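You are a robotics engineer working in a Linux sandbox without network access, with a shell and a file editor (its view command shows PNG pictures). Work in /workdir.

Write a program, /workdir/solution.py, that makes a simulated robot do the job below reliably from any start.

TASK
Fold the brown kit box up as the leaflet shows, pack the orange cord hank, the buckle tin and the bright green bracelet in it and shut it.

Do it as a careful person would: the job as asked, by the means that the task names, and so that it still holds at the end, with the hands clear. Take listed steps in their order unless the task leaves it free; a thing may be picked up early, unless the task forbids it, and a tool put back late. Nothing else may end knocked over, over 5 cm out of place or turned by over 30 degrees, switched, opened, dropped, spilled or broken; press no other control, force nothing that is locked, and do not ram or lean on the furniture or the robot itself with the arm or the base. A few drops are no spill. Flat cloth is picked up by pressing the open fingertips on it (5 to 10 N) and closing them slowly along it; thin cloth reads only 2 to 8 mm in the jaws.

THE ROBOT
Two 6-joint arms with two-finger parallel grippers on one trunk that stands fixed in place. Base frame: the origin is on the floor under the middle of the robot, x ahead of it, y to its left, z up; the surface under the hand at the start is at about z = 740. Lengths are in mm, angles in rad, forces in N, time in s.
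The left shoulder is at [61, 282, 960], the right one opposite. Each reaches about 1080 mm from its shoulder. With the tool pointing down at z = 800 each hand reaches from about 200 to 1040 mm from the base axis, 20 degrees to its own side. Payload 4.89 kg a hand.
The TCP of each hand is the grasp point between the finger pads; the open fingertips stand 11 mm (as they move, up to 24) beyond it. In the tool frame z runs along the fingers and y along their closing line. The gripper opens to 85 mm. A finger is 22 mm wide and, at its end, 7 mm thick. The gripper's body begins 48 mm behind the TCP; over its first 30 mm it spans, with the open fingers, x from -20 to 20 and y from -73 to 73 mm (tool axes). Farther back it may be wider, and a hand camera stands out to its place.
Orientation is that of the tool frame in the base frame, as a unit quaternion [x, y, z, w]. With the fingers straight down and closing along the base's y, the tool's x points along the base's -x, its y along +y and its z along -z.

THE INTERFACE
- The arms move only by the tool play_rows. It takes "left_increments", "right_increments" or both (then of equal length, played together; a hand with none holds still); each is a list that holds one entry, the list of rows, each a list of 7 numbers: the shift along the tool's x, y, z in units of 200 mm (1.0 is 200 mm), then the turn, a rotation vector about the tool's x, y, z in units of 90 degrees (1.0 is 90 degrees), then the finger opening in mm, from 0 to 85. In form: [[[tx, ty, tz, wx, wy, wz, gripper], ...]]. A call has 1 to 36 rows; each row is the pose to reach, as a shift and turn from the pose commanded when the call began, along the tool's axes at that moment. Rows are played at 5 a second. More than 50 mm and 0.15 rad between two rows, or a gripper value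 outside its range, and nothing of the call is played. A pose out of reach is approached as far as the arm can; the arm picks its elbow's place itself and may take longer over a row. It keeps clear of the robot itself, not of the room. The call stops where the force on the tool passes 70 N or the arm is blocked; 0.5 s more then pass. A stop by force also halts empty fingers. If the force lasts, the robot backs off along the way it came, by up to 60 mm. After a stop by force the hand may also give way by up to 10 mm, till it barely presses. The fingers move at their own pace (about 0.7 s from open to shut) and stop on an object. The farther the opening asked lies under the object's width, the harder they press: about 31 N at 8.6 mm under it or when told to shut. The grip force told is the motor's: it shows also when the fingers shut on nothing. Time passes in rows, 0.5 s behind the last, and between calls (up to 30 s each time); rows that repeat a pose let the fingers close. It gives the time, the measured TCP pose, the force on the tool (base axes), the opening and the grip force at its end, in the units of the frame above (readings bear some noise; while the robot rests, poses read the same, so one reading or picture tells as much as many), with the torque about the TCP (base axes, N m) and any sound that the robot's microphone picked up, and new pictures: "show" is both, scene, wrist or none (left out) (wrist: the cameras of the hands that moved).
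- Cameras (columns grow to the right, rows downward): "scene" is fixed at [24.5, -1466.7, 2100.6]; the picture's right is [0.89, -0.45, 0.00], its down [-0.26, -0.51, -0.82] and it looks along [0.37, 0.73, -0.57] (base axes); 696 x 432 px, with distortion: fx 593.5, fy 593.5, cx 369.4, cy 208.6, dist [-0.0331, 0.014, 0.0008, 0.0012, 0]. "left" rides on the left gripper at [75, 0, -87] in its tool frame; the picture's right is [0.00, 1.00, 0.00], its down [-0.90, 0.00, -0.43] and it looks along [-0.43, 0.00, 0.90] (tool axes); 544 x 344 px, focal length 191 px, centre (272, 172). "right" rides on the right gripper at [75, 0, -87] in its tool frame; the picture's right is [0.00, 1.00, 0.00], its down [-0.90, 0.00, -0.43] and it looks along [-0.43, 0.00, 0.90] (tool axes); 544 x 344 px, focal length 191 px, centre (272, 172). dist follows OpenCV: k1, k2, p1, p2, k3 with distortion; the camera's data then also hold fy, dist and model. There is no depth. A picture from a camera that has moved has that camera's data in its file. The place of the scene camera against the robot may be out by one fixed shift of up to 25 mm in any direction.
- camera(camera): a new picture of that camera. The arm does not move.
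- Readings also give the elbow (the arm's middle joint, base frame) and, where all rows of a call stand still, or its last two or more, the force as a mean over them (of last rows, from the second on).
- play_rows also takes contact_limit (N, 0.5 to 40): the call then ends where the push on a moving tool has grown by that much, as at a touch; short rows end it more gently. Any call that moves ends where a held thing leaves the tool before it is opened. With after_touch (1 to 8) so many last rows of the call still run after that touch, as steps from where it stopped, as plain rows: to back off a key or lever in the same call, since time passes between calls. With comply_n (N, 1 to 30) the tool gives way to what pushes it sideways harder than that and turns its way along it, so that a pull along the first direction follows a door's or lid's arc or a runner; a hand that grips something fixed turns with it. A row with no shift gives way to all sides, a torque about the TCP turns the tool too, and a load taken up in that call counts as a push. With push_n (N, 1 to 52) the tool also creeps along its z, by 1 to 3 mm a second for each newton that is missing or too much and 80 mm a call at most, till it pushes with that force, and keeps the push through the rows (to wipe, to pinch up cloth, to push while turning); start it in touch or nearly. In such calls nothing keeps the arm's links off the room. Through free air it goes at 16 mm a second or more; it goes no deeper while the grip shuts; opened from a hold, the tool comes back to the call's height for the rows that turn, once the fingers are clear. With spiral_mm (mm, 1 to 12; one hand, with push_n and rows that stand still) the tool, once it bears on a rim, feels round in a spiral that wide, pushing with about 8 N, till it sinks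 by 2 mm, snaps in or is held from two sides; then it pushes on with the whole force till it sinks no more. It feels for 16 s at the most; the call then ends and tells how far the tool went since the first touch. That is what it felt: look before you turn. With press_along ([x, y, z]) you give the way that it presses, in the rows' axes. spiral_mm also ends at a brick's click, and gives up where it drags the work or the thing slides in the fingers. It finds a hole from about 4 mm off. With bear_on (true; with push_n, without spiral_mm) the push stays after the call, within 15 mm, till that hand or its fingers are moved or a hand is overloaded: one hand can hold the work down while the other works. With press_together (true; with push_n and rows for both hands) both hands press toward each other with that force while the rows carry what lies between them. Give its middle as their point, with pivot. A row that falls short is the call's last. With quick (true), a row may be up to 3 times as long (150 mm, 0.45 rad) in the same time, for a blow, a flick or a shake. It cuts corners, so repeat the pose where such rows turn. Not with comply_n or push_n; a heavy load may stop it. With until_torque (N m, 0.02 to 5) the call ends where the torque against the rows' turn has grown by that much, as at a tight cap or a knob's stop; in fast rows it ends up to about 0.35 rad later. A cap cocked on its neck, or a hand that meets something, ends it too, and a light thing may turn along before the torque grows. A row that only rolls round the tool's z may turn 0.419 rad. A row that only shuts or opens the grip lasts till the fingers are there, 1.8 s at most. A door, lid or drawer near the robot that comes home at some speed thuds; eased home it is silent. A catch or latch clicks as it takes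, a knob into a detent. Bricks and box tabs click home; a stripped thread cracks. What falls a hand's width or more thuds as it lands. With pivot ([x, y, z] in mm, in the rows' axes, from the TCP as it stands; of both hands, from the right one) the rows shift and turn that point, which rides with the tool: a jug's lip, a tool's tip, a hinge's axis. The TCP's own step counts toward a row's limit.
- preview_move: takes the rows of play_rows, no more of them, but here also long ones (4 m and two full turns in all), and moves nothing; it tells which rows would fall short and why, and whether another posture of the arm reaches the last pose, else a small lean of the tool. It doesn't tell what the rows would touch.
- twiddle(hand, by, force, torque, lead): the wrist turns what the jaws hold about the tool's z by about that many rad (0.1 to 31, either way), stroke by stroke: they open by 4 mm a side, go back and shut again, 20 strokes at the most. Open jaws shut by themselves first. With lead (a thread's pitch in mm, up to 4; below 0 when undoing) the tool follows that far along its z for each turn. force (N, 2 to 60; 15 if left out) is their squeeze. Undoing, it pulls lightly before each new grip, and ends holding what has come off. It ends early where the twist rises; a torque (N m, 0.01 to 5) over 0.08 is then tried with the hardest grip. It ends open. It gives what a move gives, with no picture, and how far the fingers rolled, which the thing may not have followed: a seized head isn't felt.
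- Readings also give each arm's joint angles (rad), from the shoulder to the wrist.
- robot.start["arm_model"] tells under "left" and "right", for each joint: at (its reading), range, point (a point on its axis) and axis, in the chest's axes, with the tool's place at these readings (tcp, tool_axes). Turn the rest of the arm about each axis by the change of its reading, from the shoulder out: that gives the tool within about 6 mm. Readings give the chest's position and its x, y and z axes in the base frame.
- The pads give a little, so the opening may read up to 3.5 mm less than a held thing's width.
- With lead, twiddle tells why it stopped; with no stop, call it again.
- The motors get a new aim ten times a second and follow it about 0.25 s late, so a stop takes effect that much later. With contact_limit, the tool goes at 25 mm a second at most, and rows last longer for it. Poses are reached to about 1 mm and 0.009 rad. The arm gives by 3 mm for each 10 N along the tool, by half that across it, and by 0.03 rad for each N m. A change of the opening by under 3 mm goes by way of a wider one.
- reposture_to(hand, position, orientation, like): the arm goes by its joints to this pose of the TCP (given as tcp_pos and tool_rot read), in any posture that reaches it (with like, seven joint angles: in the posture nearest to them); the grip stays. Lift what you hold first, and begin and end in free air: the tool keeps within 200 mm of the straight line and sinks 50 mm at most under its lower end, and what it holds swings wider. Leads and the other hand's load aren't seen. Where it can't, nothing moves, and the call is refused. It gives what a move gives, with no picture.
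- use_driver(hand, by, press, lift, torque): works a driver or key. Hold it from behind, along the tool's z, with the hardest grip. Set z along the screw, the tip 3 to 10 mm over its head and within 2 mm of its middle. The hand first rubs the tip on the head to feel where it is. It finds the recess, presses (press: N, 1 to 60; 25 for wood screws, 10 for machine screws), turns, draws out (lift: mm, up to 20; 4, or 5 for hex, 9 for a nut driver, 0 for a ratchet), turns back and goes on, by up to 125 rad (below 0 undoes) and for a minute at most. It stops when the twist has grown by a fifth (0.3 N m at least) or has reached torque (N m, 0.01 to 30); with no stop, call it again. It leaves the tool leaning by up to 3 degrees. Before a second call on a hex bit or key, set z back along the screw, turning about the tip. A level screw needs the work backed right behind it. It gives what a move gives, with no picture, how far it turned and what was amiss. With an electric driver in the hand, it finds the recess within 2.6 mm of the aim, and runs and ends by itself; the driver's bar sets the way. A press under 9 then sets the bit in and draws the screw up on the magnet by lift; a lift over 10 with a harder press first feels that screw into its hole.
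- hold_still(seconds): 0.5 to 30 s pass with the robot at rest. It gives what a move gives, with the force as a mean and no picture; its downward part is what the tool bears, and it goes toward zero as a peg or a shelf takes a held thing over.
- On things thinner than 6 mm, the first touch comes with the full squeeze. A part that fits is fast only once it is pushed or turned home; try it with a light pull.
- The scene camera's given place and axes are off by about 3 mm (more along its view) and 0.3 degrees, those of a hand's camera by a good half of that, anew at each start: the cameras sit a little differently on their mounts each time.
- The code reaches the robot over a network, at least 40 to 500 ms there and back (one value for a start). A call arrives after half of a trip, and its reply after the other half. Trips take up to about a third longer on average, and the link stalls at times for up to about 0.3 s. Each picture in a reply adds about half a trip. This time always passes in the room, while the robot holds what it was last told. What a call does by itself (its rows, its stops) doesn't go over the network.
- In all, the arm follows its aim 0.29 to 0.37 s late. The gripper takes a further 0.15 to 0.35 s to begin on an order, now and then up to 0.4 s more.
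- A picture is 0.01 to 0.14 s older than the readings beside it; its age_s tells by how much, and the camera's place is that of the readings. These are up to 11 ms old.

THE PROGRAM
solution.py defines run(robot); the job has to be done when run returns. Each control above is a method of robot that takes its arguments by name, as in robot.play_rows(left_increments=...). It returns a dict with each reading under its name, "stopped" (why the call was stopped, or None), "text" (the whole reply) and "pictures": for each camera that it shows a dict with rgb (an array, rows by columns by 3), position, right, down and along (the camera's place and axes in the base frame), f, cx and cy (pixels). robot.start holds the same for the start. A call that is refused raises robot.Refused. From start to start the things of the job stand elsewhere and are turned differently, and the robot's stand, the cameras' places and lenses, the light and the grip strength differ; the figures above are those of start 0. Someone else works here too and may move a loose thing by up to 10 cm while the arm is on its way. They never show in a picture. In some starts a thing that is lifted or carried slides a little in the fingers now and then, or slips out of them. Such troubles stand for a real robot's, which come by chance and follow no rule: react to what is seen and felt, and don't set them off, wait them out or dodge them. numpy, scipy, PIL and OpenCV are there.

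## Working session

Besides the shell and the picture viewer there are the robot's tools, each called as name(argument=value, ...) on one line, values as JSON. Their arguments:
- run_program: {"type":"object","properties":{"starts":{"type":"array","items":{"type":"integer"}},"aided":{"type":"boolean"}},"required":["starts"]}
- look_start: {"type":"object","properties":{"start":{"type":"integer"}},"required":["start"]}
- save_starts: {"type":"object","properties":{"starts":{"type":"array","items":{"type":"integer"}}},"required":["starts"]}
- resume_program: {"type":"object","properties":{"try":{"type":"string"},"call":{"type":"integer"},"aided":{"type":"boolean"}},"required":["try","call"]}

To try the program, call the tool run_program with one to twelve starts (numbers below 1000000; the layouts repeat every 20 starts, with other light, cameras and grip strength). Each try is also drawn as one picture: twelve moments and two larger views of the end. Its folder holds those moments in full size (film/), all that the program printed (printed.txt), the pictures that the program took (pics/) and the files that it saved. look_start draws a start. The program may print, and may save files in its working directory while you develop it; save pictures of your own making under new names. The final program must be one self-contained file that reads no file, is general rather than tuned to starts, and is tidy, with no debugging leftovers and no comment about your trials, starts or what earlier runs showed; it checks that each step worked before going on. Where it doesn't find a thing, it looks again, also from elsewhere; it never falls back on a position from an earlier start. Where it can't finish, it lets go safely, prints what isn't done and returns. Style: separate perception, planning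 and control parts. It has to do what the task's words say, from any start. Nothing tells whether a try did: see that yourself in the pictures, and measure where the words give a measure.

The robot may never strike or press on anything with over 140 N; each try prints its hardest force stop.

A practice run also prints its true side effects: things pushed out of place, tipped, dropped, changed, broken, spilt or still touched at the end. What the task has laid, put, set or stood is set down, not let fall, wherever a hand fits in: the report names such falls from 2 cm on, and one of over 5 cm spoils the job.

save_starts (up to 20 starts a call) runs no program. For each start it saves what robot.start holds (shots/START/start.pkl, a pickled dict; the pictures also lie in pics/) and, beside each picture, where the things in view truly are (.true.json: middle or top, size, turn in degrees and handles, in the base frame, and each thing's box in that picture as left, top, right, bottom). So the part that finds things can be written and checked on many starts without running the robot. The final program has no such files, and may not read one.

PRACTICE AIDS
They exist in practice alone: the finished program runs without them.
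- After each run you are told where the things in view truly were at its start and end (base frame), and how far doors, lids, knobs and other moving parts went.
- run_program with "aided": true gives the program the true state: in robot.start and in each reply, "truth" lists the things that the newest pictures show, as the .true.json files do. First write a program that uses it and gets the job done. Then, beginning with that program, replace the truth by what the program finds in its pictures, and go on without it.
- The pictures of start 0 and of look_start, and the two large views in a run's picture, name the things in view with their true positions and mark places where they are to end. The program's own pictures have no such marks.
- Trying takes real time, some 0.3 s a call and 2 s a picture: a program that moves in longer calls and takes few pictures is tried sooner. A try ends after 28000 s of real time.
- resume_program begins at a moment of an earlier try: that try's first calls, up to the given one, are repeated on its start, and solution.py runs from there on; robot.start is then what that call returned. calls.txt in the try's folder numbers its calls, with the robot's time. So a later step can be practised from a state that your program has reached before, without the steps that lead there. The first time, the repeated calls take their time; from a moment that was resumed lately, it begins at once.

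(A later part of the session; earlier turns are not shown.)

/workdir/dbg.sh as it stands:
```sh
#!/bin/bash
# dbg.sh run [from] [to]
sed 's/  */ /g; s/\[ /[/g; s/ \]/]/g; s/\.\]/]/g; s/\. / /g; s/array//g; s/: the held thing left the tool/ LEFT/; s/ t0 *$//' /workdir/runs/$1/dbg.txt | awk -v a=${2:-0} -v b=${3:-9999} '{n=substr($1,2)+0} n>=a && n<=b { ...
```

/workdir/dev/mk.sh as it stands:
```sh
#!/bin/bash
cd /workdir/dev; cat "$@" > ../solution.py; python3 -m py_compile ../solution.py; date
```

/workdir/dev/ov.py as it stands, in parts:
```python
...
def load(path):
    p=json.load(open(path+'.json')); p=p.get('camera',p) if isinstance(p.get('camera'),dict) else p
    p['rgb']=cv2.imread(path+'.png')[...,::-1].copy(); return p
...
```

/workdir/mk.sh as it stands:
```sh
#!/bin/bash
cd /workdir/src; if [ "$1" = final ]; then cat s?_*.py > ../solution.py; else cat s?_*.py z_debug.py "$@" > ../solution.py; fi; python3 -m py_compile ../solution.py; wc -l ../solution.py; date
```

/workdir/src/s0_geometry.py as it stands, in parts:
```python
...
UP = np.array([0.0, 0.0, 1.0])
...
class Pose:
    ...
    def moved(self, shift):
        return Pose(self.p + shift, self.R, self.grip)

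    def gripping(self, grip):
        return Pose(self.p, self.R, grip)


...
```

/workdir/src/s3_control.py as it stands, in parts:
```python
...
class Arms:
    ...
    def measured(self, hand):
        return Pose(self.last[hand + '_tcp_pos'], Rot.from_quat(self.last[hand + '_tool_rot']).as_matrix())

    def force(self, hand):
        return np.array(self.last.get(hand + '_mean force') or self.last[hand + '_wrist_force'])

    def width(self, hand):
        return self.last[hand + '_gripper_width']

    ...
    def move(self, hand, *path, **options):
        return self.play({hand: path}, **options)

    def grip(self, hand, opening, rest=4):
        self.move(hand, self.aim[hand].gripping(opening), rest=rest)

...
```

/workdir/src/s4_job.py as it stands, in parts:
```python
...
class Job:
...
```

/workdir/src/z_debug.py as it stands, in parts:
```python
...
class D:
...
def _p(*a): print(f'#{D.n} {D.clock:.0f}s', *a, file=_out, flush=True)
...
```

run_program(starts=[21,23,24,27,37,35,39,20,22,25], aided=true)

```text
start 21: the program ran to its end; ended at 845 s after 348 calls; force stops 0; side effects: none; picture: runs/048_start21/film.png
truly, at the start (base frame, mm): brown kit box middle [751.0, 109.0, 741.0], turned -156.0 degrees; orange cord hank middle [881.0, 345.0, 750.0], turned 69.0 degrees; brown kit box inside top [752.0, 108.0, 743.0], turned -156.0 degrees; buckle tin middle [665.0, -174.0, 749.0], turned -18.0 degrees; bright green bracelet middle [827.0, -306.0, 749.0], turned 65.0 degrees; brown kit box right front ear middle [609.0, 158.0, 741.0], turned to -0.0 degrees (shut 90.0, open 0.0); brown kit box inner wall middle [688.0, 250.0, 741.0], turned to 0.0 degrees (shut 90.0, open 0.0); brown kit box wall top middle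 [699.0, 225.0, 741.0], turned to -0.0 degrees (shut 90.0, open 0.0); brown kit box front wall middle [710.0, 201.0, 741.0], turned to -0.0 degrees (shut 90.0, open 0.0); brown kit box right side middle [650.0, 64.0, 741.0], turned to 0.0 degrees (shut 90.0, open 0.0); brown kit box right lid wing middle [740.0, -113.0, 741.0], turned to 0.0 degrees (shut 90.0, open 0.0); brown kit box right back ear middle [691.0, -27.0, 741.0], turned to 0.0 degrees (shut 90.0, open 0.0); brown kit box left front ear middle [810.0, 247.0, 741.0], turned to -0.0 degrees (shut 90.0, open 0.0); brown kit box lid middle [830.0, -69.0, 741.0], turned to 0.0 degrees (shut 90.0, open 0.0); brown kit box lid flap middle [867.0, -152.0, 741.0], turned to 0.0 degrees (shut 90.0, open 0.0); brown kit box back wall middle [792.0, 18.0, 741.0], turned to -0.0 degrees (shut 90.0, open 0.0)
truly, at the end (base frame, mm): brown kit box inside top [672.0, 9.0, 743.0], turned -179.0 degrees; brown kit box wall top middle [670.0, 84.0, 788.0], turned to 90.7 degrees (shut 90.0, open 0.0)
truly, parts that move: brown kit box right front ear turns from 90 (shut) to 0 (open) degrees: -0 at the start, -61.4 to 163.8 on the way, 89.6 at the end; brown kit box inner wall turns from 90 (shut) to 0 (open) degrees: 0 at the start, 0 to 109.3 on the way, 88.5 at the end; brown kit box wall top turns from 90 (shut) to 0 (open) degrees: -0 at the start, -0 to 98.4 on the way, 90.7 at the end; brown kit box front wall turns from 90 (shut) to 0 (open) degrees: -0 at the start, -0 to 90.9 on the way, 89.4 at the end; brown kit box right side turns from 90 (shut) to 0 (open) degrees: 0 at the start, -0.5 to 155.5 on the way, 91.3 at the end; brown kit box right lid wing turns from 90 (shut) to 0 (open) degrees: 0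 at the start, -0.1 to 158.7 on the way, 93.4 at the end; brown kit box right back ear turns from 90 (shut) to 0 (open) degrees: 0 at the start, -61.3 to 167.9 on the way, 89.6 at the end; brown kit box left front ear turns from 90 (shut) to 0 (open) degrees: -0 at the start, -68 to 164.3 on the way, 89.6 at the end
The box is folded, packed and shut.

start 23: the program ran to its end; ended at 773 s after 321 calls; force stops 0; side effects: none; picture: runs/048_start23/film.png
truly, at the start (base frame, mm): brown kit box middle [774.0, 43.0, 741.0], turned 159.0 degrees; orange cord hank middle [866.0, 345.0, 750.0], turned -116.0 degrees; brown kit box inside top [774.0, 41.0, 743.0], turned 159.0 degrees; buckle tin middle [709.0, -350.0, 749.0], turned 14.0 degrees; bright green bracelet middle [967.0, -113.0, 749.0], turned -45.0 degrees; brown kit box right front ear middle [709.0, 178.0, 741.0], turned to -0.0 degrees (shut 90.0, open 0.0); brown kit box right side middle [672.0, 83.0, 741.0], turned to -0.0 degrees (shut 90.0, open 0.0); brown kit box lid flap middle [670.0, -223.0, 741.0], turned to 0.0 degrees (shut 90.0, open 0.0); brown kit box right lid wing middle [609.0, -105.0, 741.0], turned to 0.0 degrees (shut 90.0, open 0.0); brown kit box lid middle [703.0, -139.0, 741.0], turned to -0.0 degrees (shut 90.0, open 0.0); brown kit box wall top middle [821.0, 161.0, 741.0], turned to -0.0 degrees (shut 90.0, open 0.0); brown kit box inner wall middle [830.0, 186.0, 741.0], turned to 0.0 degrees (shut 90.0, open 0.0); brown kit box front wall middle [811.0, 136.0, 741.0], turned to -0.0 degrees (shut 90.0, open 0.0); brown kit box right back ear middle [636.0, -10.0, 741.0], turned to 0.0 degrees (shut 90.0, open 0.0); brown kit box left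 lid wing middle [795.0, -178.0, 741.0], turned to 0.0 degrees (shut 90.0, open 0.0); brown kit box back wall middle [738.0, -51.0, 741.0], turned to -0.0 degrees (shut 90.0, open 0.0)
truly, at the end (base frame, mm): brown kit box inside top [685.0, 6.0, 743.0], turned -180.0 degrees; brown kit box wall top middle [684.0, 81.0, 789.0], turned to 90.5 degrees (shut 90.0, open 0.0)
truly, parts that move: brown kit box right front ear turns from 90 (shut) to 0 (open) degrees: -0 at the start, -56.9 to 163.3 on the way, 89.6 at the end; brown kit box right side turns from 90 (shut) to 0 (open) degrees: -0 at the start, -1 to 154.1 on the way, 91 at the end; brown kit box lid flap turns from 90 (shut) to 0 (open) degrees: 0 at the start, 0 to 118.6 on the way, 86.2 at the end; brown kit box right lid wing turns from 90 (shut) to 0 (open) degrees: 0 at the start, -2.8 to 158.1 on the way, 92.8 at the end; brown kit box lid turns from 90 (shut) to 0 (open) degrees: -0 at the start, -0.2 to 93.5 on the way, 93.5 at the end; brown kit box wall top turns from 90 (shut) to 0 (open) degrees: -0 at the start, -0 to 97.4 on the way, 90.5 at the end; brown kit box inner wall turns from 90 (shut) to 0 (open) degrees: 0 at the start, 0 to 108.9 on the way, 88.6 at the end; brown kit box front wall turns from 90 (shut) to 0 (open) degrees: -0 at the start, -0 to 90.4 on the way, 89.4 at the end
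The box is folded, packed and shut.

start 24: the program ran to its end; ended at 802 s after 336 calls; force stops 0; side effects: none; picture: runs/048_start24/film.png
truly, at the start (base frame, mm): brown kit box middle [810.0, -25.0, 741.0], turned 7.0 degrees; orange cord hank middle [893.0, 331.0, 750.0], turned -47.0 degrees; brown kit box inside top [809.0, -24.0, 743.0], turned 7.0 degrees; buckle tin middle [967.0, -237.0, 749.0], turned -52.0 degrees; bright green bracelet middle [784.0, -339.0, 749.0], turned -34.0 degrees; brown kit box left lid wing middle [686.0, 159.0, 741.0], turned to 0.0 degrees (shut 90.0, open 0.0); brown kit box left back ear middle [688.0, 60.0, 741.0], turned to 0.0 degrees (shut 90.0, open 0.0); brown kit box left front ear middle [713.0, -141.0, 741.0], turned to -0.0 degrees (shut 90.0, open 0.0); brown kit box lid middle [785.0, 168.0, 741.0], turned to 0.0 degrees (shut 90.0, open 0.0); brown kit box left side middle [700.0, -39.0, 741.0], turned to 0.0 degrees (shut 90.0, open 0.0); brown kit box lid flap middle [774.0, 258.0, 741.0], turned to 0.0 degrees (shut 90.0, open 0.0); brown kit box back wall middle [797.0, 74.0, 741.0], turned to -0.0 degrees (shut 90.0, open 0.0); brown kit box inner wall middle [829.0, -178.0, 741.0], turned to 0.0 degrees (shut 90.0, open 0.0); brown kit box wall top middle [825.0, -152.0, 741.0], turned to -0.0 degrees (shut 90.0, open 0.0)
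truly, at the end (base frame, mm): brown kit box inside top [679.0, -2.0, 743.0], turned 1.0 degrees; brown kit box wall top middle [680.0, -78.0, 788.0], turned to 91.1 degrees (shut 90.0, open 0.0)
truly, parts that move: brown kit box left lid wing turns from 90 (shut) to 0 (open) degrees: 0 at the start, 0 to 157.9 on the way, 92.8 at the end; brown kit box left back ear turns from 90 (shut) to 0 (open) degrees: 0 at the start, -60.3 to 166.3 on the way, 89.5 at the end; brown kit box left front ear turns from 90 (shut) to 0 (open) degrees: -0 at the start, -60.3 to 162.7 on the way, 89.6 at the end; brown kit box lid turns from 90 (shut) to 0 (open) degrees: 0 at the start, -0.2 to 93.6 on the way, 93.6 at the end; brown kit box left side turns from 90 (shut) to 0 (open) degrees: 0 at the start, -0.4 to 155.1 on the way, 91.3 at the end; brown kit box lid flap turns from 90 (shut) to 0 (open) degrees: 0 at the start, 0 to 109.1 on the way, 86 at the end; brown kit box back wall turns from 90 (shut) to 0 (open) degrees: -0 at the start, -0.9 to 90.7 on the way, 87.4 at the end; brown kit box inner wall turns from 90 (shut) to 0 (open) degrees: 0 at the start, 0 to 109.2 on the way, 88 at the end
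The box is folded, packed and shut.

start 27: the program ran to its end; ended at 887 s after 340 calls; force stops 0; side effects: none; picture: runs/048_start27/film.png
truly, at the start (base frame, mm): brown kit box middle [776.0, 257.0, 741.0], turned 165.0 degrees; orange cord hank middle [945.0, 510.0, 750.0], turned 93.0 degrees; brown kit box inside top [776.0, 255.0, 743.0], turned 165.0 degrees; buckle tin middle [746.0, -177.0, 749.0], turned 81.0 degrees; bright green bracelet middle [996.0, -236.0, 749.0], turned 101.0 degrees; brown kit box right side middle [670.0, 286.0, 741.0], turned to -0.0 degrees (shut 90.0, open 0.0); brown kit box right front ear middle [698.0, 385.0, 741.0], turned to -0.0 degrees (shut 90.0, open 0.0); brown kit box right back ear middle [644.0, 190.0, 741.0], turned to 0.0 degrees (shut 90.0, open 0.0); brown kit box front wall middle [803.0, 353.0, 741.0], turned to -0.0 degrees (shut 90.0, open 0.0); brown kit box wall top middle [810.0, 379.0, 741.0], turned to -0.0 degrees (shut 90.0, open 0.0); brown kit box inner wall middle [817.0, 405.0, 741.0], turned to 0.0 degrees (shut 90.0, open 0.0); brown kit box back wall middle [750.0, 160.0, 741.0], turned to -0.0 degrees (shut 90.0, open 0.0); brown kit box right lid wing middle [627.0, 92.0, 741.0], turned to 0.0 degrees (shut 90.0, open 0.0); brown kit box lid flap middle [700.0, -19.0, 741.0], turned to 0.0 degrees (shut 90.0, open 0.0); brown kit box left side middle [882.0, 227.0, 741.0], turned to 0.0 degrees (shut 90.0, open 0.0); brown kit box left front ear middle [910.0, 326.0, 741.0], turned to -0.0 degrees (shut 90.0, open 0.0)
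truly, at the end (base frame, mm): brown kit box inside top [688.0, 5.0, 743.0], turned -180.0 degrees; brown kit box wall top middle [688.0, 80.0, 789.0], turned to 90.3 degrees (shut 90.0, open 0.0)
truly, parts that move: brown kit box right side turns from 90 (shut) to 0 (open) degrees: -0 at the start, -2.3 to 153.1 on the way, 90.2 at the end; brown kit box right front ear turns from 90 (shut) to 0 (open) degrees: -0 at the start, -53.6 to 163 on the way, 89.6 at the end; brown kit box right back ear turns from 90 (shut) to 0 (open) degrees: 0 at the start, -53.5 to 166.4 on the way, 89.4 at the end; brown kit box front wall turns from 90 (shut) to 0 (open) degrees: -0 at the start, -0.1 to 90.6 on the way, 89.4 at the end; brown kit box wall top turns from 90 (shut) to 0 (open) degrees: -0 at the start, -0 to 97.8 on the way, 90.3 at the end; brown kit box inner wall turns from 90 (shut) to 0 (open) degrees: 0 at the start, 0 to 109.4 on the way, 88.8 at the end; brown kit box back wall turns from 90 (shut) to 0 (open) degrees: -0 at the start, -0.9 to 90.7 on the way, 87.4 at the end; brown kit box right lid wing turns from 90 (shut) to 0 (open) degrees: 0 at the start, -3.2 to 158.7 on the way, 93.8 at the end
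The box is folded, packed and shut.

start 37: the program ran to its end; ended at 568 s after 210 calls; force stops 0; side effects: none; picture: runs/048_start37/film.png
truly, at the start (base frame, mm): brown kit box middle [820.0, 1.0, 741.0], turned -7.0 degrees; orange cord hank middle [912.0, 544.0, 750.0], turned 27.0 degrees; brown kit box inside top [820.0, 3.0, 743.0], turned -7.0 degrees; buckle tin middle [858.0, -270.0, 749.0], turned 108.0 degrees; bright green bracelet middle [1042.0, -85.0, 749.0], turned 7.0 degrees; brown kit box left lid wing middle [745.0, 211.0, 741.0], turned to 0.0 degrees (shut 90.0, open 0.0); brown kit box left back ear middle [723.0, 114.0, 741.0], turned to 0.0 degrees (shut 90.0, open 0.0); brown kit box left side middle [710.0, 15.0, 741.0], turned to 0.0 degrees (shut 90.0, open 0.0); brown kit box lid middle [844.0, 195.0, 741.0], turned to 0.0 degrees (shut 90.0, open 0.0); brown kit box lid flap middle [856.0, 285.0, 741.0], turned to 0.0 degrees (shut 90.0, open 0.0); brown kit box back wall middle [832.0, 101.0, 741.0], turned to -0.0 degrees (shut 90.0, open 0.0); brown kit box inner wall middle [800.0, -151.0, 741.0], turned to 0.0 degrees (shut 90.0, open 0.0); brown kit box left front ear middle [697.0, -86.0, 741.0], turned to -0.0 degrees (shut 90.0, open 0.0); brown kit box wall top middle [803.0, -125.0, 741.0], turned to -0.0 degrees (shut 90.0, open 0.0); brown kit box front wall middle [807.0, -98.0, 741.0], turned to -0.0 degrees (shut 90.0, open 0.0); brown kit box right lid wing middle [944.0, 185.0, 741.0], turned to 0.0 degrees (shut 90.0, open 0.0)
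truly, at the end (base frame, mm): brown kit box middle [683.0, 2.0, 741.0], turned -2.0 degrees; orange cord hank middle [912.0, 544.0, 750.0], turned 27.0 degrees; brown kit box inside top [683.0, 4.0, 743.0], turned -2.0 degrees; buckle tin middle [858.0, -270.0, 749.0], turned 108.0 degrees; bright green bracelet middle [1122.0, -83.0, 749.0], turned 6.0 degrees; brown kit box lid flap middle [687.0, 158.0, 922.0], turned to 58.7 degrees (shut 90.0, open 0.0); brown kit box left lid wing middle [605.0, 128.0, 850.0], turned to 92.0 degrees (shut 90.0, open 0.0); brown kit box lid middle [687.0, 140.0, 840.0], turned to 21.6 degrees (shut 90.0, open 0.0); brown kit box right lid wing middle [767.0, 123.0, 850.0], turned to 94.2 degrees (shut 90.0, open 0.0); brown kit box wall top middle [680.0, -72.0, 789.0], turned to 89.4 degrees (shut 90.0, open 0.0)
truly, parts that move: brown kit box left lid wing turns from 90 (shut) to 0 (open) degrees: 0 at the start, -2.4 to 155.9 on the way, 92 at the end; brown kit box left back ear turns from 90 (shut) to 0 (open) degrees: 0 at the start, -57.8 to 164.2 on the way, 93.4 at the end; brown kit box left side turns from 90 (shut) to 0 (open) degrees: 0 at the start, -1.5 to 154.2 on the way, 90.4 at the end; brown kit box lid turns from 90 (shut) to 0 (open) degrees: 0 at the start, -0.3 to 44.7 on the way, 21.6 at the end; brown kit box lid flap turns from 90 (shut) to 0 (open) degrees: 0 at the start, 0 to 100.1 on the way, 58.7 at the end; brown kit box back wall turns from 90 (shut) to 0 (open) degrees: -0 at the start, -1 to 45.5 on the way, 45.5 at the end; brown kit box inner wall turns from 90 (shut) to 0 (open) degrees: 0 at the start, 0 to 109.5 on the way, 89.7 at the end; brown kit box left front ear turns from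 90 (shut) to 0 (open) degrees: -0 at the start, -57.8 to 164.6 on the way, 89.6 at the end
Stopped while packing the bracelet: the bracelet lies where no hand can take it. Not done: packing the bracelet, packing the tin, packing the hank, checking the contents, shutting the lid

start 35: the program ran to its end; ended at 842 s after 355 calls; force stops 0; side effects: none; picture: runs/048_start35/film.png
truly, at the start (base frame, mm): brown kit box middle [772.0, -33.0, 741.0], turned -140.0 degrees; orange cord hank middle [827.0, 403.0, 750.0], turned 37.0 degrees; brown kit box inside top [773.0, -34.0, 743.0], turned -140.0 degrees; buckle tin middle [696.0, -230.0, 749.0], turned -106.0 degrees; bright green bracelet middle [769.0, -343.0, 749.0], turned 167.0 degrees; brown kit box inner wall middle [673.0, 84.0, 741.0], turned to 0.0 degrees (shut 90.0, open 0.0); brown kit box wall top middle [690.0, 64.0, 741.0], turned to -0.0 degrees (shut 90.0, open 0.0); brown kit box left front ear middle [790.0, 116.0, 741.0], turned to -0.0 degrees (shut 90.0, open 0.0); brown kit box front wall middle [707.0, 44.0, 741.0], turned to -0.0 degrees (shut 90.0, open 0.0); brown kit box right back ear middle [753.0, -180.0, 741.0], turned to 0.0 degrees (shut 90.0, open 0.0); brown kit box right lid wing middle [824.0, -249.0, 741.0], turned to 0.0 degrees (shut 90.0, open 0.0); brown kit box right front ear middle [622.0, -26.0, 741.0], turned to -0.0 degrees (shut 90.0, open 0.0); brown kit box right side middle [688.0, -104.0, 741.0], turned to 0.0 degrees (shut 90.0, open 0.0); brown kit box left side middle [856.0, 38.0, 741.0], turned to 0.0 degrees (shut 90.0, open 0.0)
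truly, at the end (base frame, mm): brown kit box inside top [670.0, 5.0, 743.0], turned -178.0 degrees; brown kit box wall top middle [668.0, 81.0, 788.0], turned to 91.3 degrees (shut 90.0, open 0.0)
truly, parts that move: brown kit box inner wall turns from 90 (shut) to 0 (open) degrees: 0 at the start, 0 to 109.1 on the way, 87.8 at the end; brown kit box wall top turns from 90 (shut) to 0 (open) degrees: -0 at the start, -0 to 97.6 on the way, 91.3 at the end; brown kit box left front ear turns from 90 (shut) to 0 (open) degrees: -0 at the start, -57.7 to 163.9 on the way, 89.6 at the end; brown kit box front wall turns from 90 (shut) to 0 (open) degrees: -0 at the start, -0.1 to 90.5 on the way, 89.4 at the end; brown kit box right back ear turns from 90 (shut) to 0 (open) degrees: 0 at the start, -55.2 to 163.5 on the way, 89.4 at the end; brown kit box right lid wing turns from 90 (shut) to 0 (open) degrees: 0 at the start, -1.1 to 160.1 on the way, 94.5 at the end; brown kit box right front ear turns from 90 (shut) to 0 (open) degrees: -0 at the start, -55.3 to 163.9 on the way, 89.6 at the end; brown kit box right side turns from 90 (shut) to 0 (open) degrees: 0 at the start, -1.2 to 153.6 on the way, 90.6 at the end
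The box is folded, packed and shut.

start 39: the program ran to its end; ended at 678 s after 275 calls; force stops 0; side effects: none; picture: runs/048_start39/film.png
truly, at the start (base frame, mm): brown kit box middle [801.0, 32.0, 741.0], turned -1.0 degrees; orange cord hank middle [799.0, 419.0, 750.0], turned 171.0 degrees; brown kit box inside top [801.0, 34.0, 743.0], turned -1.0 degrees; buckle tin middle [847.0, -226.0, 749.0], turned -56.0 degrees; bright green bracelet middle [955.0, -138.0, 749.0], turned 143.0 degrees; brown kit box left lid wing middle [704.0, 232.0, 741.0], turned to 0.0 degrees (shut 90.0, open 0.0); brown kit box left back ear middle [692.0, 134.0, 741.0], turned to 0.0 degrees (shut 90.0, open 0.0); brown kit box lid flap middle [805.0, 318.0, 741.0], turned to 0.0 degrees (shut 90.0, open 0.0); brown kit box lid middle [804.0, 228.0, 741.0], turned to 0.0 degrees (shut 90.0, open 0.0); brown kit box left front ear middle [690.0, -69.0, 741.0], turned to -0.0 degrees (shut 90.0, open 0.0); brown kit box inner wall middle [799.0, -121.0, 741.0], turned to 0.0 degrees (shut 90.0, open 0.0); brown kit box back wall middle [802.0, 133.0, 741.0], turned to -0.0 degrees (shut 90.0, open 0.0); brown kit box wall top middle [800.0, -95.0, 741.0], turned to -0.0 degrees (shut 90.0, open 0.0); brown kit box left side middle [691.0, 34.0, 741.0], turned to 0.0 degrees (shut 90.0, open 0.0); brown kit box front wall middle [800.0, -68.0, 741.0], turned to -0.0 degrees (shut 90.0, open 0.0)
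truly, at the end (base frame, mm): brown kit box middle [690.0, 41.0, 741.0], turned 2.0 degrees; orange cord hank middle [799.0, 419.0, 750.0], turned 171.0 degrees; brown kit box inside top [690.0, 43.0, 743.0], turned 2.0 degrees; buckle tin middle [847.0, -226.0, 749.0], turned -56.0 degrees; bright green bracelet middle [941.0, -256.0, 749.0], turned 141.0 degrees; brown kit box lid flap middle [684.0, 237.0, 910.0], turned to -6.3 degrees (shut 90.0, open 0.0); brown kit box left lid wing middle [605.0, 174.0, 844.0], turned to 94.0 degrees (shut 90.0, open 0.0); brown kit box lid middle [685.0, 190.0, 832.0], turned to 22.6 degrees (shut 90.0, open 0.0); brown kit box right lid wing middle [766.0, 179.0, 844.0], turned to 93.8 degrees (shut 90.0, open 0.0); brown kit box left back ear middle [628.0, 110.0, 765.0], turned to 94.8 degrees (shut 90.0, open 0.0)
truly, parts that move: brown kit box left lid wing turns from 90 (shut) to 0 (open) degrees: 0 at the start, -1.6 to 160 on the way, 94 at the end; brown kit box left back ear turns from 90 (shut) to 0 (open) degrees: 0 at the start, -50.4 to 165.9 on the way, 94.8 at the end; brown kit box lid flap turns from 90 (shut) to 0 (open) degrees: 0 at the start, -17 to 107.1 on the way, -6.3 at the end; brown kit box lid turns from 90 (shut) to 0 (open) degrees: 0 at the start, -0.3 to 52.3 on the way, 22.6 at the end; brown kit box left front ear turns from 90 (shut) to 0 (open) degrees: -0 at the start, -50.4 to 163.7 on the way, 87.1 at the end; brown kit box inner wall turns from 90 (shut) to 0 (open) degrees: 0 at the start, 0 to 110.1 on the way, 63.5 at the end; brown kit box back wall turns from 90 (shut) to 0 (open) degrees: -0 at the start, -1.1 to 91.1 on the way, 37.6 at the end; brown kit box wall top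 turns from 90 (shut) to 0 (open) degrees: -0 at the start, -0 to 97.7 on the way, 55.2 at the end
Stopped while raising the back wall: the back wall does not stay raised. Not done: raising the back wall, packing the bracelet, packing the tin, packing the hank, checking the contents, shutting the lid

start 20: the program ran to its end; ended at 795 s after 313 calls; force stops 0; side effects: none; picture: runs/048_start20/film.png
truly, at the start (base frame, mm): brown kit box middle [821.0, 51.0, 741.0], turned -10.0 degrees; orange cord hank middle [889.0, 453.0, 750.0], turned -51.0 degrees; brown kit box inside top [821.0, 52.0, 743.0], turned -10.0 degrees; buckle tin middle [809.0, -230.0, 749.0], turned 167.0 degrees; bright green bracelet middle [942.0, -225.0, 749.0], turned -32.0 degrees; brown kit box inner wall middle [795.0, -101.0, 741.0], turned to 0.0 degrees (shut 90.0, open 0.0); brown kit box wall top middle [799.0, -75.0, 741.0], turned to -0.0 degrees (shut 90.0, open 0.0); brown kit box left front ear middle [695.0, -32.0, 741.0], turned to -0.0 degrees (shut 90.0, open 0.0); brown kit box front wall middle [804.0, -48.0, 741.0], turned to -0.0 degrees (shut 90.0, open 0.0); brown kit box left lid wing middle [756.0, 263.0, 741.0], turned to 0.0 degrees (shut 90.0, open 0.0); brown kit box left back ear middle [729.0, 167.0, 741.0], turned to 0.0 degrees (shut 90.0, open 0.0); brown kit box left side middle [712.0, 69.0, 741.0], turned to 0.0 degrees (shut 90.0, open 0.0); brown kit box right front ear middle [912.0, -69.0, 741.0], turned to -0.0 degrees (shut 90.0, open 0.0); brown kit box lid middle [854.0, 243.0, 741.0], turned to 0.0 degrees (shut 90.0, open 0.0); brown kit box back wall middle [838.0, 150.0, 741.0], turned to -0.0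 degrees (shut 90.0, open 0.0); brown kit box lid flap middle [869.0, 332.0, 741.0], turned to 0.0 degrees (shut 90.0, open 0.0)
truly, at the end (base frame, mm): brown kit box middle [677.0, -7.0, 741.0], turned -1.0 degrees; brown kit box inside top [677.0, -5.0, 743.0], turned -1.0 degrees; brown kit box wall top middle [675.0, -81.0, 788.0], turned to 90.7 degrees (shut 90.0, open 0.0)
truly, parts that move: brown kit box inner wall turns from 90 (shut) to 0 (open) degrees: 0 at the start, 0 to 108.7 on the way, 88.4 at the end; brown kit box wall top turns from 90 (shut) to 0 (open) degrees: -0 at the start, -0 to 97.8 on the way, 90.7 at the end; brown kit box left front ear turns from 90 (shut) to 0 (open) degrees: -0 at the start, -62.4 to 162.7 on the way, 89.6 at the end; brown kit box front wall turns from 90 (shut) to 0 (open) degrees: -0 at the start, -0.1 to 90.5 on the way, 89.4 at the end; brown kit box left lid wing turns from 90 (shut) to 0 (open) degrees: 0 at the start, -0.2 to 161.3 on the way, 94.9 at the end; brown kit box left back ear turns from 90 (shut) to 0 (open) degrees: 0 at the start, -62.4 to 164.8 on the way, 89.4 at the end; brown kit box left side turns from 90 (shut) to 0 (open) degrees: 0 at the start, -0.3 to 155.8 on the way, 90.1 at the end; brown kit box right front ear turns from 90 (shut) to 0 (open) degrees: -0 at the start, -68.2 to 165.3 on the way, 89.6 at the end
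The box is folded, packed and shut.

start 22: the program ran to its end; ended at 605 s after 273 calls; force stops 0; side effects: none; picture: runs/048_start22/film.png
truly, at the start (base frame, mm): brown kit box middle [811.0, -11.0, 741.0], turned 20.0 degrees; orange cord hank middle [910.0, 491.0, 750.0], turned -25.0 degrees; brown kit box inside top [810.0, -9.0, 743.0], turned 20.0 degrees; buckle tin middle [721.0, -263.0, 749.0], turned 91.0 degrees; bright green bracelet middle [912.0, -328.0, 749.0], turned 156.0 degrees; brown kit box left lid wing middle [648.0, 140.0, 741.0], turned to 0.0 degrees (shut 90.0, open 0.0); brown kit box lid flap middle [711.0, 257.0, 741.0], turned to 0.0 degrees (shut 90.0, open 0.0); brown kit box left back ear middle [673.0, 44.0, 741.0], turned to 0.0 degrees (shut 90.0, open 0.0); brown kit box left front ear middle [744.0, -145.0, 741.0], turned to -0.0 degrees (shut 90.0, open 0.0); brown kit box lid middle [743.0, 172.0, 741.0], turned to 0.0 degrees (shut 90.0, open 0.0); brown kit box left side middle [708.0, -49.0, 741.0], turned to 0.0 degrees (shut 90.0, open 0.0); brown kit box back wall middle [776.0, 83.0, 741.0], turned to -0.0 degrees (shut 90.0, open 0.0); brown kit box inner wall middle [865.0, -155.0, 741.0], turned to 0.0 degrees (shut 90.0, open 0.0); brown kit box wall top middle [856.0, -130.0, 741.0], turned to -0.0 degrees (shut 90.0, open 0.0); brown kit box front wall middle [846.0, -105.0, 741.0], turned to -0.0 degrees (shut 90.0, open 0.0); brown kit box right lid wing middle [835.0, 210.0, 741.0], turned to 0.0 degrees (shut 90.0, open 0.0)
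truly, at the end (base frame, mm): brown kit box middle [673.0, 8.0, 742.0], turned 1.0 degrees; orange cord hank middle [910.0, 491.0, 750.0], turned -25.0 degrees; brown kit box inside top [673.0, 10.0, 743.0], turned 1.0 degrees; buckle tin middle [758.0, -280.0, 749.0], turned 91.0 degrees; bright green bracelet middle [912.0, -328.0, 749.0], turned 156.0 degrees; brown kit box left lid wing middle [590.0, 205.0, 759.0], turned to 95.6 degrees (shut 90.0, open 0.0); brown kit box inner wall middle [675.0, -82.0, 787.0], turned to 63.4 degrees (shut 90.0, open 0.0); brown kit box wall top middle [675.0, -104.0, 776.0], turned to 55.2 degrees (shut 90.0, open 0.0); brown kit box lid flap middle [669.0, 285.0, 758.0], turned to 56.8 degrees (shut 90.0, open 0.0)
truly, parts that move: brown kit box left lid wing turns from 90 (shut) to 0 (open) degrees: 0 at the start, -0.6 to 161.6 on the way, 95.6 at the end; brown kit box lid flap turns from 90 (shut) to 0 (open) degrees: 0 at the start, 0 to 97.4 on the way, 56.8 at the end; brown kit box left back ear turns from 90 (shut) to 0 (open) degrees: 0 at the start, -60.4 to 162.9 on the way, 92.6 at the end; brown kit box left front ear turns from 90 (shut) to 0 (open) degrees: -0 at the start, -60.4 to 162.7 on the way, 89 at the end; brown kit box lid turns from 90 (shut) to 0 (open) degrees: 0 at the start, -0.2 to 0.2 on the way, 0 at the end; brown kit box left side turns from 90 (shut) to 0 (open) degrees: 0 at the start, -1.2 to 155.6 on the way, 89.9 at the end; brown kit box back wall turns from 90 (shut) to 0 (open) degrees: -0 at the start, -0.3 to 0.6 on the way, -0 at the end; brown kit box inner wall turns from 90 (shut) to 0 (open) degrees: 0 at the start, 0 to 110.6 on the way, 63.4 at the end
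Stopped while raising the back wall: the box could not be held down. Not done: raising the back wall, packing the bracelet, packing the tin, packing the hank, checking the contents, shutting the lid

start 25: the program ran to its end; ended at 830 s after 330 calls; force stops 0; side effects: none; picture: runs/048_start25/film.png
truly, at the start (base frame, mm): brown kit box middle [752.0, 67.0, 741.0], turned 27.0 degrees; orange cord hank middle [834.0, 496.0, 750.0], turned 164.0 degrees; brown kit box inside top [751.0, 69.0, 743.0], turned 27.0 degrees; buckle tin middle [779.0, -208.0, 749.0], turned 117.0 degrees; bright green bracelet middle [878.0, -168.0, 749.0], turned -62.0 degrees; brown kit box lid flap middle [624.0, 323.0, 741.0], turned to 0.0 degrees (shut 90.0, open 0.0); brown kit box left lid wing middle [574.0, 200.0, 741.0], turned to 0.0 degrees (shut 90.0, open 0.0); brown kit box lid middle [665.0, 242.0, 741.0], turned to -0.0 degrees (shut 90.0, open 0.0); brown kit box left front ear middle [699.0, -74.0, 741.0], turned to -0.0 degrees (shut 90.0, open 0.0); brown kit box left side middle [653.0, 18.0, 741.0], turned to 0.0 degrees (shut 90.0, open 0.0); brown kit box right lid wing middle [753.0, 289.0, 741.0], turned to 0.0 degrees (shut 90.0, open 0.0); brown kit box back wall middle [707.0, 157.0, 741.0], turned to -0.0 degrees (shut 90.0, open 0.0); brown kit box left back ear middle [609.0, 107.0, 741.0], turned to 0.0 degrees (shut 90.0, open 0.0); brown kit box right back ear middle [806.0, 205.0, 741.0], turned to 0.0 degrees (shut 90.0, open 0.0); brown kit box front wall middle [797.0, -23.0, 741.0], turned to -0.0 degrees (shut 90.0, open 0.0); brown kit box wall top middle [809.0, -47.0, 741.0], turned to -0.0 degrees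 (shut 90.0, open 0.0)
truly, at the end (base frame, mm): brown kit box middle [673.0, -3.0, 741.0], turned 1.0 degrees; brown kit box inside top [673.0, -2.0, 743.0], turned 1.0 degrees; brown kit box wall top middle [674.0, -77.0, 789.0], turned to 90.1 degrees (shut 90.0, open 0.0)
truly, parts that move: brown kit box lid flap turns from 90 (shut) to 0 (open) degrees: 0 at the start, 0 to 114.2 on the way, 85.8 at the end; brown kit box left lid wing turns from 90 (shut) to 0 (open) degrees: 0 at the start, -0.6 to 159.1 on the way, 93.5 at the end; brown kit box lid turns from 90 (shut) to 0 (open) degrees: -0 at the start, -0.3 to 93.8 on the way, 93.8 at the end; brown kit box left front ear turns from 90 (shut) to 0 (open) degrees: -0 at the start, -58.3 to 166.9 on the way, 89.6 at the end; brown kit box left side turns from 90 (shut) to 0 (open) degrees: 0 at the start, -0.4 to 154.5 on the way, 91.2 at the end; brown kit box right lid wing turns from 90 (shut) to 0 (open) degrees: 0 at the start, 0 to 158.3 on the way, 92.9 at the end; brown kit box back wall turns from 90 (shut) to 0 (open) degrees: -0 at the start, -0.8 to 90.7 on the way, 87.4 at the end; brown kit box left back ear turns from 90 (shut) to 0 (open) degrees: 0 at the start, -58.3 to 166.4 on the way, 89.5 at the end
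The box is folded, packed and shut.
```

```bash
cd /workdir && ./dbg.sh 048_start22 135 225 | cut -c1-170; echo; ./dbg.sh 048_start39 135 215 | cut -c1-170
```

```text
#137  ear ffe 95 | lbe=93 lfe=-28 ls=90 rbe=94 rfe=93 rs=89
#143  ear nfe 95 | lbe=93 lfe=93 ls=90 rbe=94 rfe=93 rs=89
#145  box r [677.7 -3.6] 90.5 q0.98 err[0.7 -0.7] 0.5
#152  -- roll_front
#153  B[31.9 9] f[1.2 45.3] w0.0 F*[-203.8 34.5] f[0.2 0.1] w47.1
#154  B[31.9 9] f[0.8 44.6] w0.0 F*[-201.5 30.5] f[-0.3 0.5] w47.1
#155  B[31.8 9] f[1.3 44.5] w0.0 F*[-70.3 48.5] f[-1 1.3] w47.1
#156  B[31.8 9] f[0.6 44.7] w0.0 F*[-62.4 14.3] f[1.9 3.1] w29.9
#157  B[31.8 9] f[0.2 44.7] w0.0 F*[-64.6 12.7] f[2.3 1.8] w24.6
#158  >> row 1 (right hand) LEFT
#160  B[32 8.7] f[3.2 45.6] w0.0 F*[-67.3 14] f[3 -4.7] w20.0
#161  B[31.9 8.7] f[4.6 45.5] w0.0 F*[-69.9 15.2] f[2.3 -5] w14.8
#162  B[31.8 8.9] f[3.2 43.6] w0.0 F*[-72.3 16.3] f[0.3 -11.2] w9.1
#163  B[31.8 8.7] f[3.5 44.8] w0.0 F*[-72.5 15.8] f[-0.1 -0.6] w16.1
#164  B[31.7 8.7] f[3.4 45] w0.0 F*[-72.6 16.1] f[-0.1 0.1] w30.4
#165  B[31.7 8.7] f[3.1 44.5] w0.0 F*[-71.8 98.3] f[-0.2 -0.1] w30.4
#174  box r [678.2 -3] 90.5 q0.98 err[1.2 -0] 0.5
#178  box lr [675.7 -4] 90.5 q0.99 err[1.7 -1] 0.5
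#183  box l [675.7 -3.8] 90.6 q0.92 err[1.7 -0.9] 0.6
#195  box l [675.3 -3.7] 90.4 q0.96 err[1.3 -0.7] 0.4 t0 nw:96 |lbe=93 lfe=89 llw=96 ls=90 rbe=94 rfe=89 rs=90
#208  box l [675.6 -3.4] 90.5 q0.93 err[1.6 -0.4] -0.5 t0 fw:97 |lbe=93 lfe=89 llw=96 ls=90 rbe=94 rfe=89 rlw=94 rs=90
#219  box l [675.4 -7.5] 90.7 q0.90 err[0.4 -4.5] -0.3 t0 flap:51 |lbe=93 lfe=89 llw=96 ls=90 lf=57 rbe=94 rfe=89 rlw=94 rs=90
#225  box lr [674.3 -27.1] 90.8 q0.50 err[1 -23.1] -0.2
#225  box lr [674.3 -26.9] 90.8 q0.50 err[1 -22.9] -0.2

#135  -- roll_front
#136  B[29.4 8.5] f[0.8 50.2] w0.1 F*[-201.4 30.5] f[-0.5 0] w46.7
#137  B[29.4 8.5] f[1.2 48] w0.1 F*[-72.4 51.6] f[-1.1 1.4] w46.7
#138  B[29.4 8.5] f[0.4 49.2] w0.1 F*[-63.7 16.4] f[2.1 3.4] w29.8
#139  B[29.4 8.5] f[0.4 48.5] w0.1 F*[-65.1 15.4] f[3.4 1.3] w24.9
#140  B[29.3 8.5] f[-0.2 48.7] w0.1 F*[-66.9 15.4] f[7 -1.5] w20.8
#141  B[29.1 8.5] f[-0.4 49.8] w0.1 F*[-69.9 16.9] f[7.5 -0.2] w15.1
#142  B[29 8.5] f[-0.5 49.2] w0.1 F*[-72.5 17.2] f[2 -8] w9.3
#143  B[29.1 8.5] f[-0.3 49.1] w0.1 F*[-72.5 17.1] f[-0.1 0.1] w16.2
#144  B[29.1 8.5] f[-0.4 49.4] w0.1 F*[-71.8 17.8] f[0 0.2] w29.9
#145  B[29.1 8.5] f[0.4 49.5] w0.1 F*[-71.6 102.8] f[-0.2 0] w29.9
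#154  box r [692.3 1.8] 90.3 q0.95 err[-0.7 -0.2] 0.3
#158  box lr [688.9 1.5] 90.4 q0.97 err[-0.1 -0.5] 0.4
#163  box l [688.9 2] 90.2 q1.00 err[-0.1 -1] 0.2
#178  box l [688.3 1.8] 89.6 q0.96 err[-0.7 -0.2] -0.4 t0 nw:95 |lbe=95 lfe=89 llw=94 ls=90 rbe=93 rfe=89 rs=90
#191  box l [688.4 2.2] 90.1 q0.95 err[-0.6 0.2] 0.1 t0 fw:96 |lbe=95 lfe=89 llw=94 ls=90 rbe=93 rfe=89 rlw=94 rs=90
#205  box l [688.8 -0.5] 90.2 q0.97 err[-0.2 -2.5] 0.2 t0 flap:57 |lbe=95 lfe=89 llw=94 ls=90 lf=60 rbe=92 rfe=89 rlw=94 rs=90
#210  box lr [687.3 -21.6] 90.4 q0.52 err[-0.9 -22.6] -0.6
#210  box lr [687.2 -21.7] 90.4 q0.52 err[-0.9 -22.7] -0.6
#214  box l [687.1 -0] 90.3 q0.76 err[-0.9 -1] -0.7
```

```bash
cd /workdir && ./dbg.sh 048_start20 | grep -A22 -- '-- roll_front' | cut -c1-150; python3 - <<'P'
import pickle
for r in ('048_start22','048_start39','048_start20'):
  L=pickle.load(open(f'runs/{r}/log.pkl','rb'))
  for e in L:
    if 145<=e['n']<=225 and 'cam' in e and e['truth']:
        d={k:round(t['now']) for k,t in e['truth'].items() if k in('front wall','wall top','inner wall')}
        if d: print(r,e['n'],e['cam'],d)
P
sed -n '166,176p' runs/048_start22/calls.txt | cut -c1-200
```

```text
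#117  -- roll_front
#118  B[30.6 8.7] f[3.1 45.6] w0.0 F*[-200.5 30.9] f[-0 -0.2] w47.0
#119  B[30.6 8.7] f[2.8 46.1] w0.0 F*[-73.2 51.6] f[-0.6 2] w47.4
#120  >> row 17 (right hand) LEFT
#122  B[30.2 8.8] f[0.6 47.1] w0.0 F*[-64.2 18.1] f[-1.6 6] w30.7
#123  B[30.2 8.8] f[0.9 46.5] w0.0 F*[-66.2 16.7] f[-2.3 5.7] w25.1
#124  B[30.3 8.8] f[2.1 48.2] w0.0 F*[-68.3 16.7] f[0.6 2.3] w21.8
#125  B[30.2 8.8] f[-0.5 48.4] w0.0 F*[-70.1 17.2] f[5 -2.4] w18.6
#126  B[30.2 8.8] f[1.6 48.3] w0.0 F*[-73.9 18.6] f[-1.4 -5.7] w9.1
#127  B[30.2 8.8] f[0.5 47.8] w0.0 F*[-74.1 18.5] f[-0.2 0.4] w16.1
#128  B[30.2 8.8] f[0.2 47.9] w0.0 F*[-74.1 19.9] f[0.1 0] w29.9
#129  B[30.2 8.8] f[0.4 47.4] w0.0 F*[-72.4 101.3] f[0.4 -0.2] w29.9
#131  >> heard: click, click
#134  box r [680.1 1.3] 89.1 q0.87 err[1.1 1.3] 0.1
#139  box lr [678 1.2] 89.2 q0.99 err[2 0.2] 0.2
#144  box l [678 0.9] 89.2 q0.88 err[1 -0.1] 0.2
#155  box l [677.8 1.2] 88.9 q0.88 err[0.8 0.2] -0.1 t0 nw:96 |iw=88 lbe=95 llw=96 ls=90 rbe=93 rs=92 wt=91
#169  box l [677.6 1.1] 89.1 q0.87 err[1.6 0.2] 0.1 t0 fw:94 |iw=88 lbe=95 llw=96 ls=90 rbe=93 rlw=92 rs=92 wt=91
#180  box l [677.4 -0.8] 89.0 q0.89 err[1.5 -1.8] 0.0 t0 flap:56 |iw=89 lbe=95 llw=96 ls=90 lf=59 rbe=93 rlw=92 rs=92 wt=91
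#184  box lr [676.4 -0.5] 89.1 q0.85 err[1.4 -0.4] 0.1
#188  box l [676.6 -0.7] 89.2 q0.93 err[1.7 -0.6] 0.2
#202  box lr [676.3 0.3] 89.0 q0.86 err[0.3 0.3] -0.0 t0 bw:46 lid:21 |bw=46 fw=89 iw=88 lbe=95 lfe=90 ls=90 lid=21 rbe=92 rfe=90 rs=92 wt=91
#205  thing bracelet r [942 -224.1] err[-0 0.9] z749 tilt0
048_start22 145 right {'front wall': 0, 'wall top': 1}
048_start22 173 right {'inner wall': 108, 'wall top': 70, 'front wall': 90}
048_start22 174 right {'inner wall': 108, 'wall top': 70, 'front wall': 90}
048_start22 177 left {'wall top': 70, 'inner wall': 107}
048_start22 178 right {'wall top': 70, 'inner wall': 107}
048_start22 183 left {'inner wall': 107, 'wall top': 70}
048_start22 224 left {'inner wall': 63, 'wall top': 54, 'front wall': 51}
048_start22 225 right {'inner wall': 63, 'wall top': 54, 'front wall': 51}
048_start39 153 right {'inner wall': 108, 'wall top': 70, 'front wall': 90}
048_start39 154 right {'inner wall': 108, 'wall top': 70, 'front wall': 90}
048_start39 157 left {'wall top': 70, 'inner wall': 107}
048_start39 158 right {'wall top': 70, 'inner wall': 107}
048_start39 163 left {'inner wall': 107, 'wall top': 70}
048_start39 209 left {'inner wall': 63, 'wall top': 54, 'front wall': 51}
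048_start39 210 right {'inner wall': 63, 'wall top': 54, 'front wall': 51}
048_start39 213 left {'inner wall': 63, 'wall top': 54, 'front wall': 51}
048_start39 218 left {'inner wall': 64, 'wall top': 58, 'front wall': 49}
048_start20 155 left {'inner wall': 88, 'wall top': 91}
048_start20 169 left {'inner wall': 88, 'wall top': 91}
048_start20 180 left {'inner wall': 89, 'wall top': 91}
048_start20 183 left {'wall top': 91, 'front wall': 89, 'inner wall': 89}
048_start20 184 right {'wall top': 91, 'front wall': 89, 'inner wall': 89}
048_start20 188 left {'wall top': 91, 'front wall': 89, 'inner wall': 88}
048_start20 201 left {'wall top': 91, 'front wall': 89, 'inner wall': 88}
048_start20 202 right {'wall top': 91, 'front wall': 89, 'inner wall': 88}
048_start20 205 right {'wall top': 91, 'front wall': 89, 'inner wall': 88}
048_start20 209 left {'front wall': 89, 'wall top': 91, 'inner wall': 88}
048_start20 218 right {'wall top': 91, 'inner wall': 88, 'front wall': 89}
048_start20 220 left {'wall top': 91}
048_start20 221 right {'wall top': 91}
048_start20 223 right {'wall top': 91, 'front wall': 89, 'inner wall': 88}
166 383.4 s play_rows
167 386.2 s play_rows
168 387.7 s play_rows
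169 390.4 s play_rows
170 392.2 s play_rows
171 394.9 s play_rows
172 398.7 s play_rows
173 398.8 s camera
174 398.9 s camera
175 403.3 s play_rows
176 407.9 s play_rows
```

```bash
cd /workdir && python3 - <<'P'
import pickle
for r in ('048_start22','048_start39'):
  L=pickle.load(open(f'runs/{r}/log.pkl','rb'))
  for e in L:
    if 150<=e['n']<=185 and 'cam' in e and e['truth']:
        d={k:(t['now'],t['centre']) for k,t in e['truth'].items() if k in('front wall','wall top','inner wall')}
        if d: print(r,e['n'],e['cam'],d, e['truth'].get('box',{}).get('centre'))
P
for r in runs/04[478]_start*; do r=${r#runs/}; echo -n "$r "; ./dbg.sh $r | grep -A26 -- '-- roll_front' | grep -E 'click| w(9|10|8|7)\.[0-9]$' | sed 's/B\[[^F]*F/F/' | tr '\n' ' '; echo; done
```

```text
048_start22 173 right {'inner wall': (107.7, [678.0, -72.0, 768.0]), 'wall top': (69.9, [678.0, -76.0, 790.0]), 'front wall': (89.7, [678.0, -80.0, 765.0])} [677.0, -3.0, 741.0]
048_start22 174 right {'inner wall': (107.7, [678.0, -72.0, 768.0]), 'wall top': (69.9, [678.0, -76.0, 790.0]), 'front wall': (89.7, [678.0, -80.0, 765.0])} [677.0, -3.0, 741.0]
048_start22 177 left {'wall top': (69.9, [675.0, -77.0, 790.0]), 'inner wall': (107.4, [675.0, -72.0, 768.0])} [674.0, -3.0, 741.0]
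048_start22 178 right {'wall top': (69.9, [675.0, -77.0, 790.0]), 'inner wall': (107.4, [675.0, -72.0, 768.0])} [674.0, -3.0, 741.0]
048_start22 183 left {'inner wall': (106.9, [675.0, -72.0, 768.0]), 'wall top': (70.0, [675.0, -77.0, 790.0])} [674.0, -3.0, 741.0]
048_start39 153 right {'inner wall': (107.8, [693.0, -68.0, 768.0]), 'wall top': (69.8, [693.0, -72.0, 790.0]), 'front wall': (89.7, [693.0, -75.0, 765.0])} [693.0, 2.0, 741.0]
048_start39 154 right {'inner wall': (107.8, [693.0, -68.0, 768.0]), 'wall top': (69.8, [693.0, -72.0, 790.0]), 'front wall': (89.7, [693.0, -75.0, 765.0])} [693.0, 2.0, 741.0]
048_start39 157 left {'wall top': (69.9, [690.0, -71.0, 790.0]), 'inner wall': (107.4, [690.0, -67.0, 768.0])} [689.0, 2.0, 741.0]
048_start39 158 right {'wall top': (69.9, [690.0, -71.0, 790.0]), 'inner wall': (107.4, [690.0, -67.0, 768.0])} [689.0, 2.0, 741.0]
048_start39 163 left {'inner wall': (106.8, [690.0, -67.0, 768.0]), 'wall top': (70.0, [690.0, -71.0, 790.0])} [689.0, 3.0, 742.0]
044_start0 #138  F*[-72.3 16.4] f[2.1 -7.6] w9.2 #143  >> heard: click, click 
044_start10 #146  F*[-71.7 15.9] f[6.1 -7.3] w9.3 #151  >> heard: click, click 
044_start2 #167  F*[-73.3 16.7] f[3.3 -9.5] w9.1 #172  >> heard: click, click 
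044_start5 
044_start6 #176  >> heard: click, click 
044_start8 #144  F*[-73.9 16.7] f[-2.4 -6.1] w9.5 #149  >> heard: click, click 
044_start9 #154  F*[-73.4 16.8] f[-0.8 -8.1] w9.3 #159  >> heard: click, click 
047_start11 #146  >> heard: click, click 
047_start12 #151  F*[-73.1 16.3] f[-2.5 -6] w9.1 #156  >> heard: click, click 
047_start13 #156  F*[-73.5 16.7] f[-0.9 -9.6] w9.2 #161  >> heard: click, click 
047_start14 #158  F*[-72.4 17.8] f[2.5 -6.3] w9.1 #163  >> heard: click, click 
047_start15 #191  >> heard: click, click 
047_start16 #184  F*[-72.3 16.9] f[2.6 -10.4] w9.2 #189  >> heard: click, click 
047_start18 #144  F*[-71.8 15] f[10 -4.7] w9.3 #150  >> heard: click, click 
047_start19 #143  F*[-74.1 14.3] f[0.7 -10.7] w9.0 #149  >> heard: click, click 
047_start5 #169  F*[-73 17.3] f[0.2 -5.4] w9.3 #174  >> heard: click, click 
048_start20 #126  F*[-73.9 18.6] f[-1.4 -5.7] w9.1 #131  >> heard: click, click 
048_start21 #166  >> heard: click, click 
048_start22 #162  F*[-72.3 16.3] f[0.3 -11.2] w9.1 
048_start23 #143  >> heard: click, click 
048_start24 #145  F*[-71.6 16.6] f[7.1 -6.2] w9.1 #150  >> heard: click, click 
048_start25 #164  F*[-72.1 15.2] f[4.8 -10.2] w9.3 #169  >> heard: click, click 
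048_start27 #153  >> heard: click, click 
048_start35 #169  >> heard: click, click 
048_start37 #126  F*[-72.9 17.1] f[2.5 -7] w9.2 #131  >> heard: click, click 
048_start39 #142  F*[-72.5 17.2] f[2 -8] w9.3 
```

```bash
cd /workdir && cat src/x_roll.py; sed -n '155,166p' runs/048_start22/calls.txt; ./dbg.sh 048_start22 | grep -E 'felt|calib'; ./dbg.sh 048_start39 | grep -E 'felt|calib'; ./dbg.sh 048_start39 120 135
```

```text
OFF = 2.5
_traced('roll_front', None); _traced('seat_tabs', None)
def _run(robot):
    j = Job(robot); robot.camera(camera='left'); robot.camera(camera='right'); t = D.T['box']; j.table_z = 739.7
    f = {side_name(s): 90 for s in (-1, 1)} | {ear_name(s, e): 92 for s in (-1, 1) for e in (-1, 1)}
    b = Box([*t['centre'][:2], 739.7], t['yaw'] + 90, f); j.box = b; j.holding = b.back_hand
    j.arms.aim[b.back_hand] = j.arms.aim[b.back_hand].moved(-UP * 20)
    j.lift_front(); j.box = Box(b.point(0, OFF), b.heading, f | {'front wall': 26})
    j.observe = lambda *a, **k: 0
    full = globals()['rolling_paths']; n = [0]
    def cut(box):
        n[0] += 1; d, r, s = full(box); _p('state', box.folds['front wall'], _ang()); return d, r, (s[:1] if n[0] == 1 else s)
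    globals()['rolling_paths'] = cut
    j.fold_front()
155 358.9 s play_rows
156 363.4 s play_rows
157 365.4 s play_rows
158 366.4 s play_rows
159 367.8 s hold_still
160 370.2 s play_rows
161 372.1 s play_rows
162 374.0 s play_rows
163 376.4 s play_rows
164 378.6 s play_rows
165 379.7 s play_rows
166 383.4 s play_rows
#34  felt 739.54
#45  felt 739.55
#56  felt 739.70
#72  calib [679.8 -2.4 739.5] 90.18 [-1.5 -0.5 -0.4 1.8 0.7 -0.8] [-0.4 0.4 -0.9 -1.6 0.9 -0.5]
#25  felt 739.72
#36  felt 739.65
#52  calib [691.5 0.2 739.7] 89.86 [0.1 -2.9 0.8 0.3 -0.3 1.2] [0.4 -0.6 0.2 -0.5 -1.6 1.9]
#124  >> row 3 (right hand) LEFT
#127  ear nfe 95 | lbe=95 lfe=96 ls=90 rbe=93 rfe=94 rs=88
#129  box r [692.5 0.5] 90.2 q0.98 err[-0.5 -0.5] 0.2
#135  -- roll_front
```

```bash
cd /workdir && cat > src/x_seat.py <<'P'

def _run(robot):
    j = Job(robot); A = j.arms; h = 'right'
    A.aim[h] = A.aim[h].gripping(0)
    def tell(s):
        robot.camera(camera='left')
        _p(s, A.measured(h).p, A.force(h), A.width(h), A.last[h + '_finger_force'], [D.now[k]['now'] for k in ('front wall', 'wall top', 'inner wall') if k in D.now])
    tell('start')
    A.grip(h, 7); tell('light')
    for i in range(6):
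        A.move(h, A.aim[h].moved(-UP * 2), step=1, rest=1); tell('down')
    A.grip(h, 16, rest=2); tell('open')
    A.grip(h, 30, rest=3); A.move(h, A.aim[h].moved(UP * 80)); tell('up')
P
./mk.sh x_seat.py
```

```text
1699 ../solution.py
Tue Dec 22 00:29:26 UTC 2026
```

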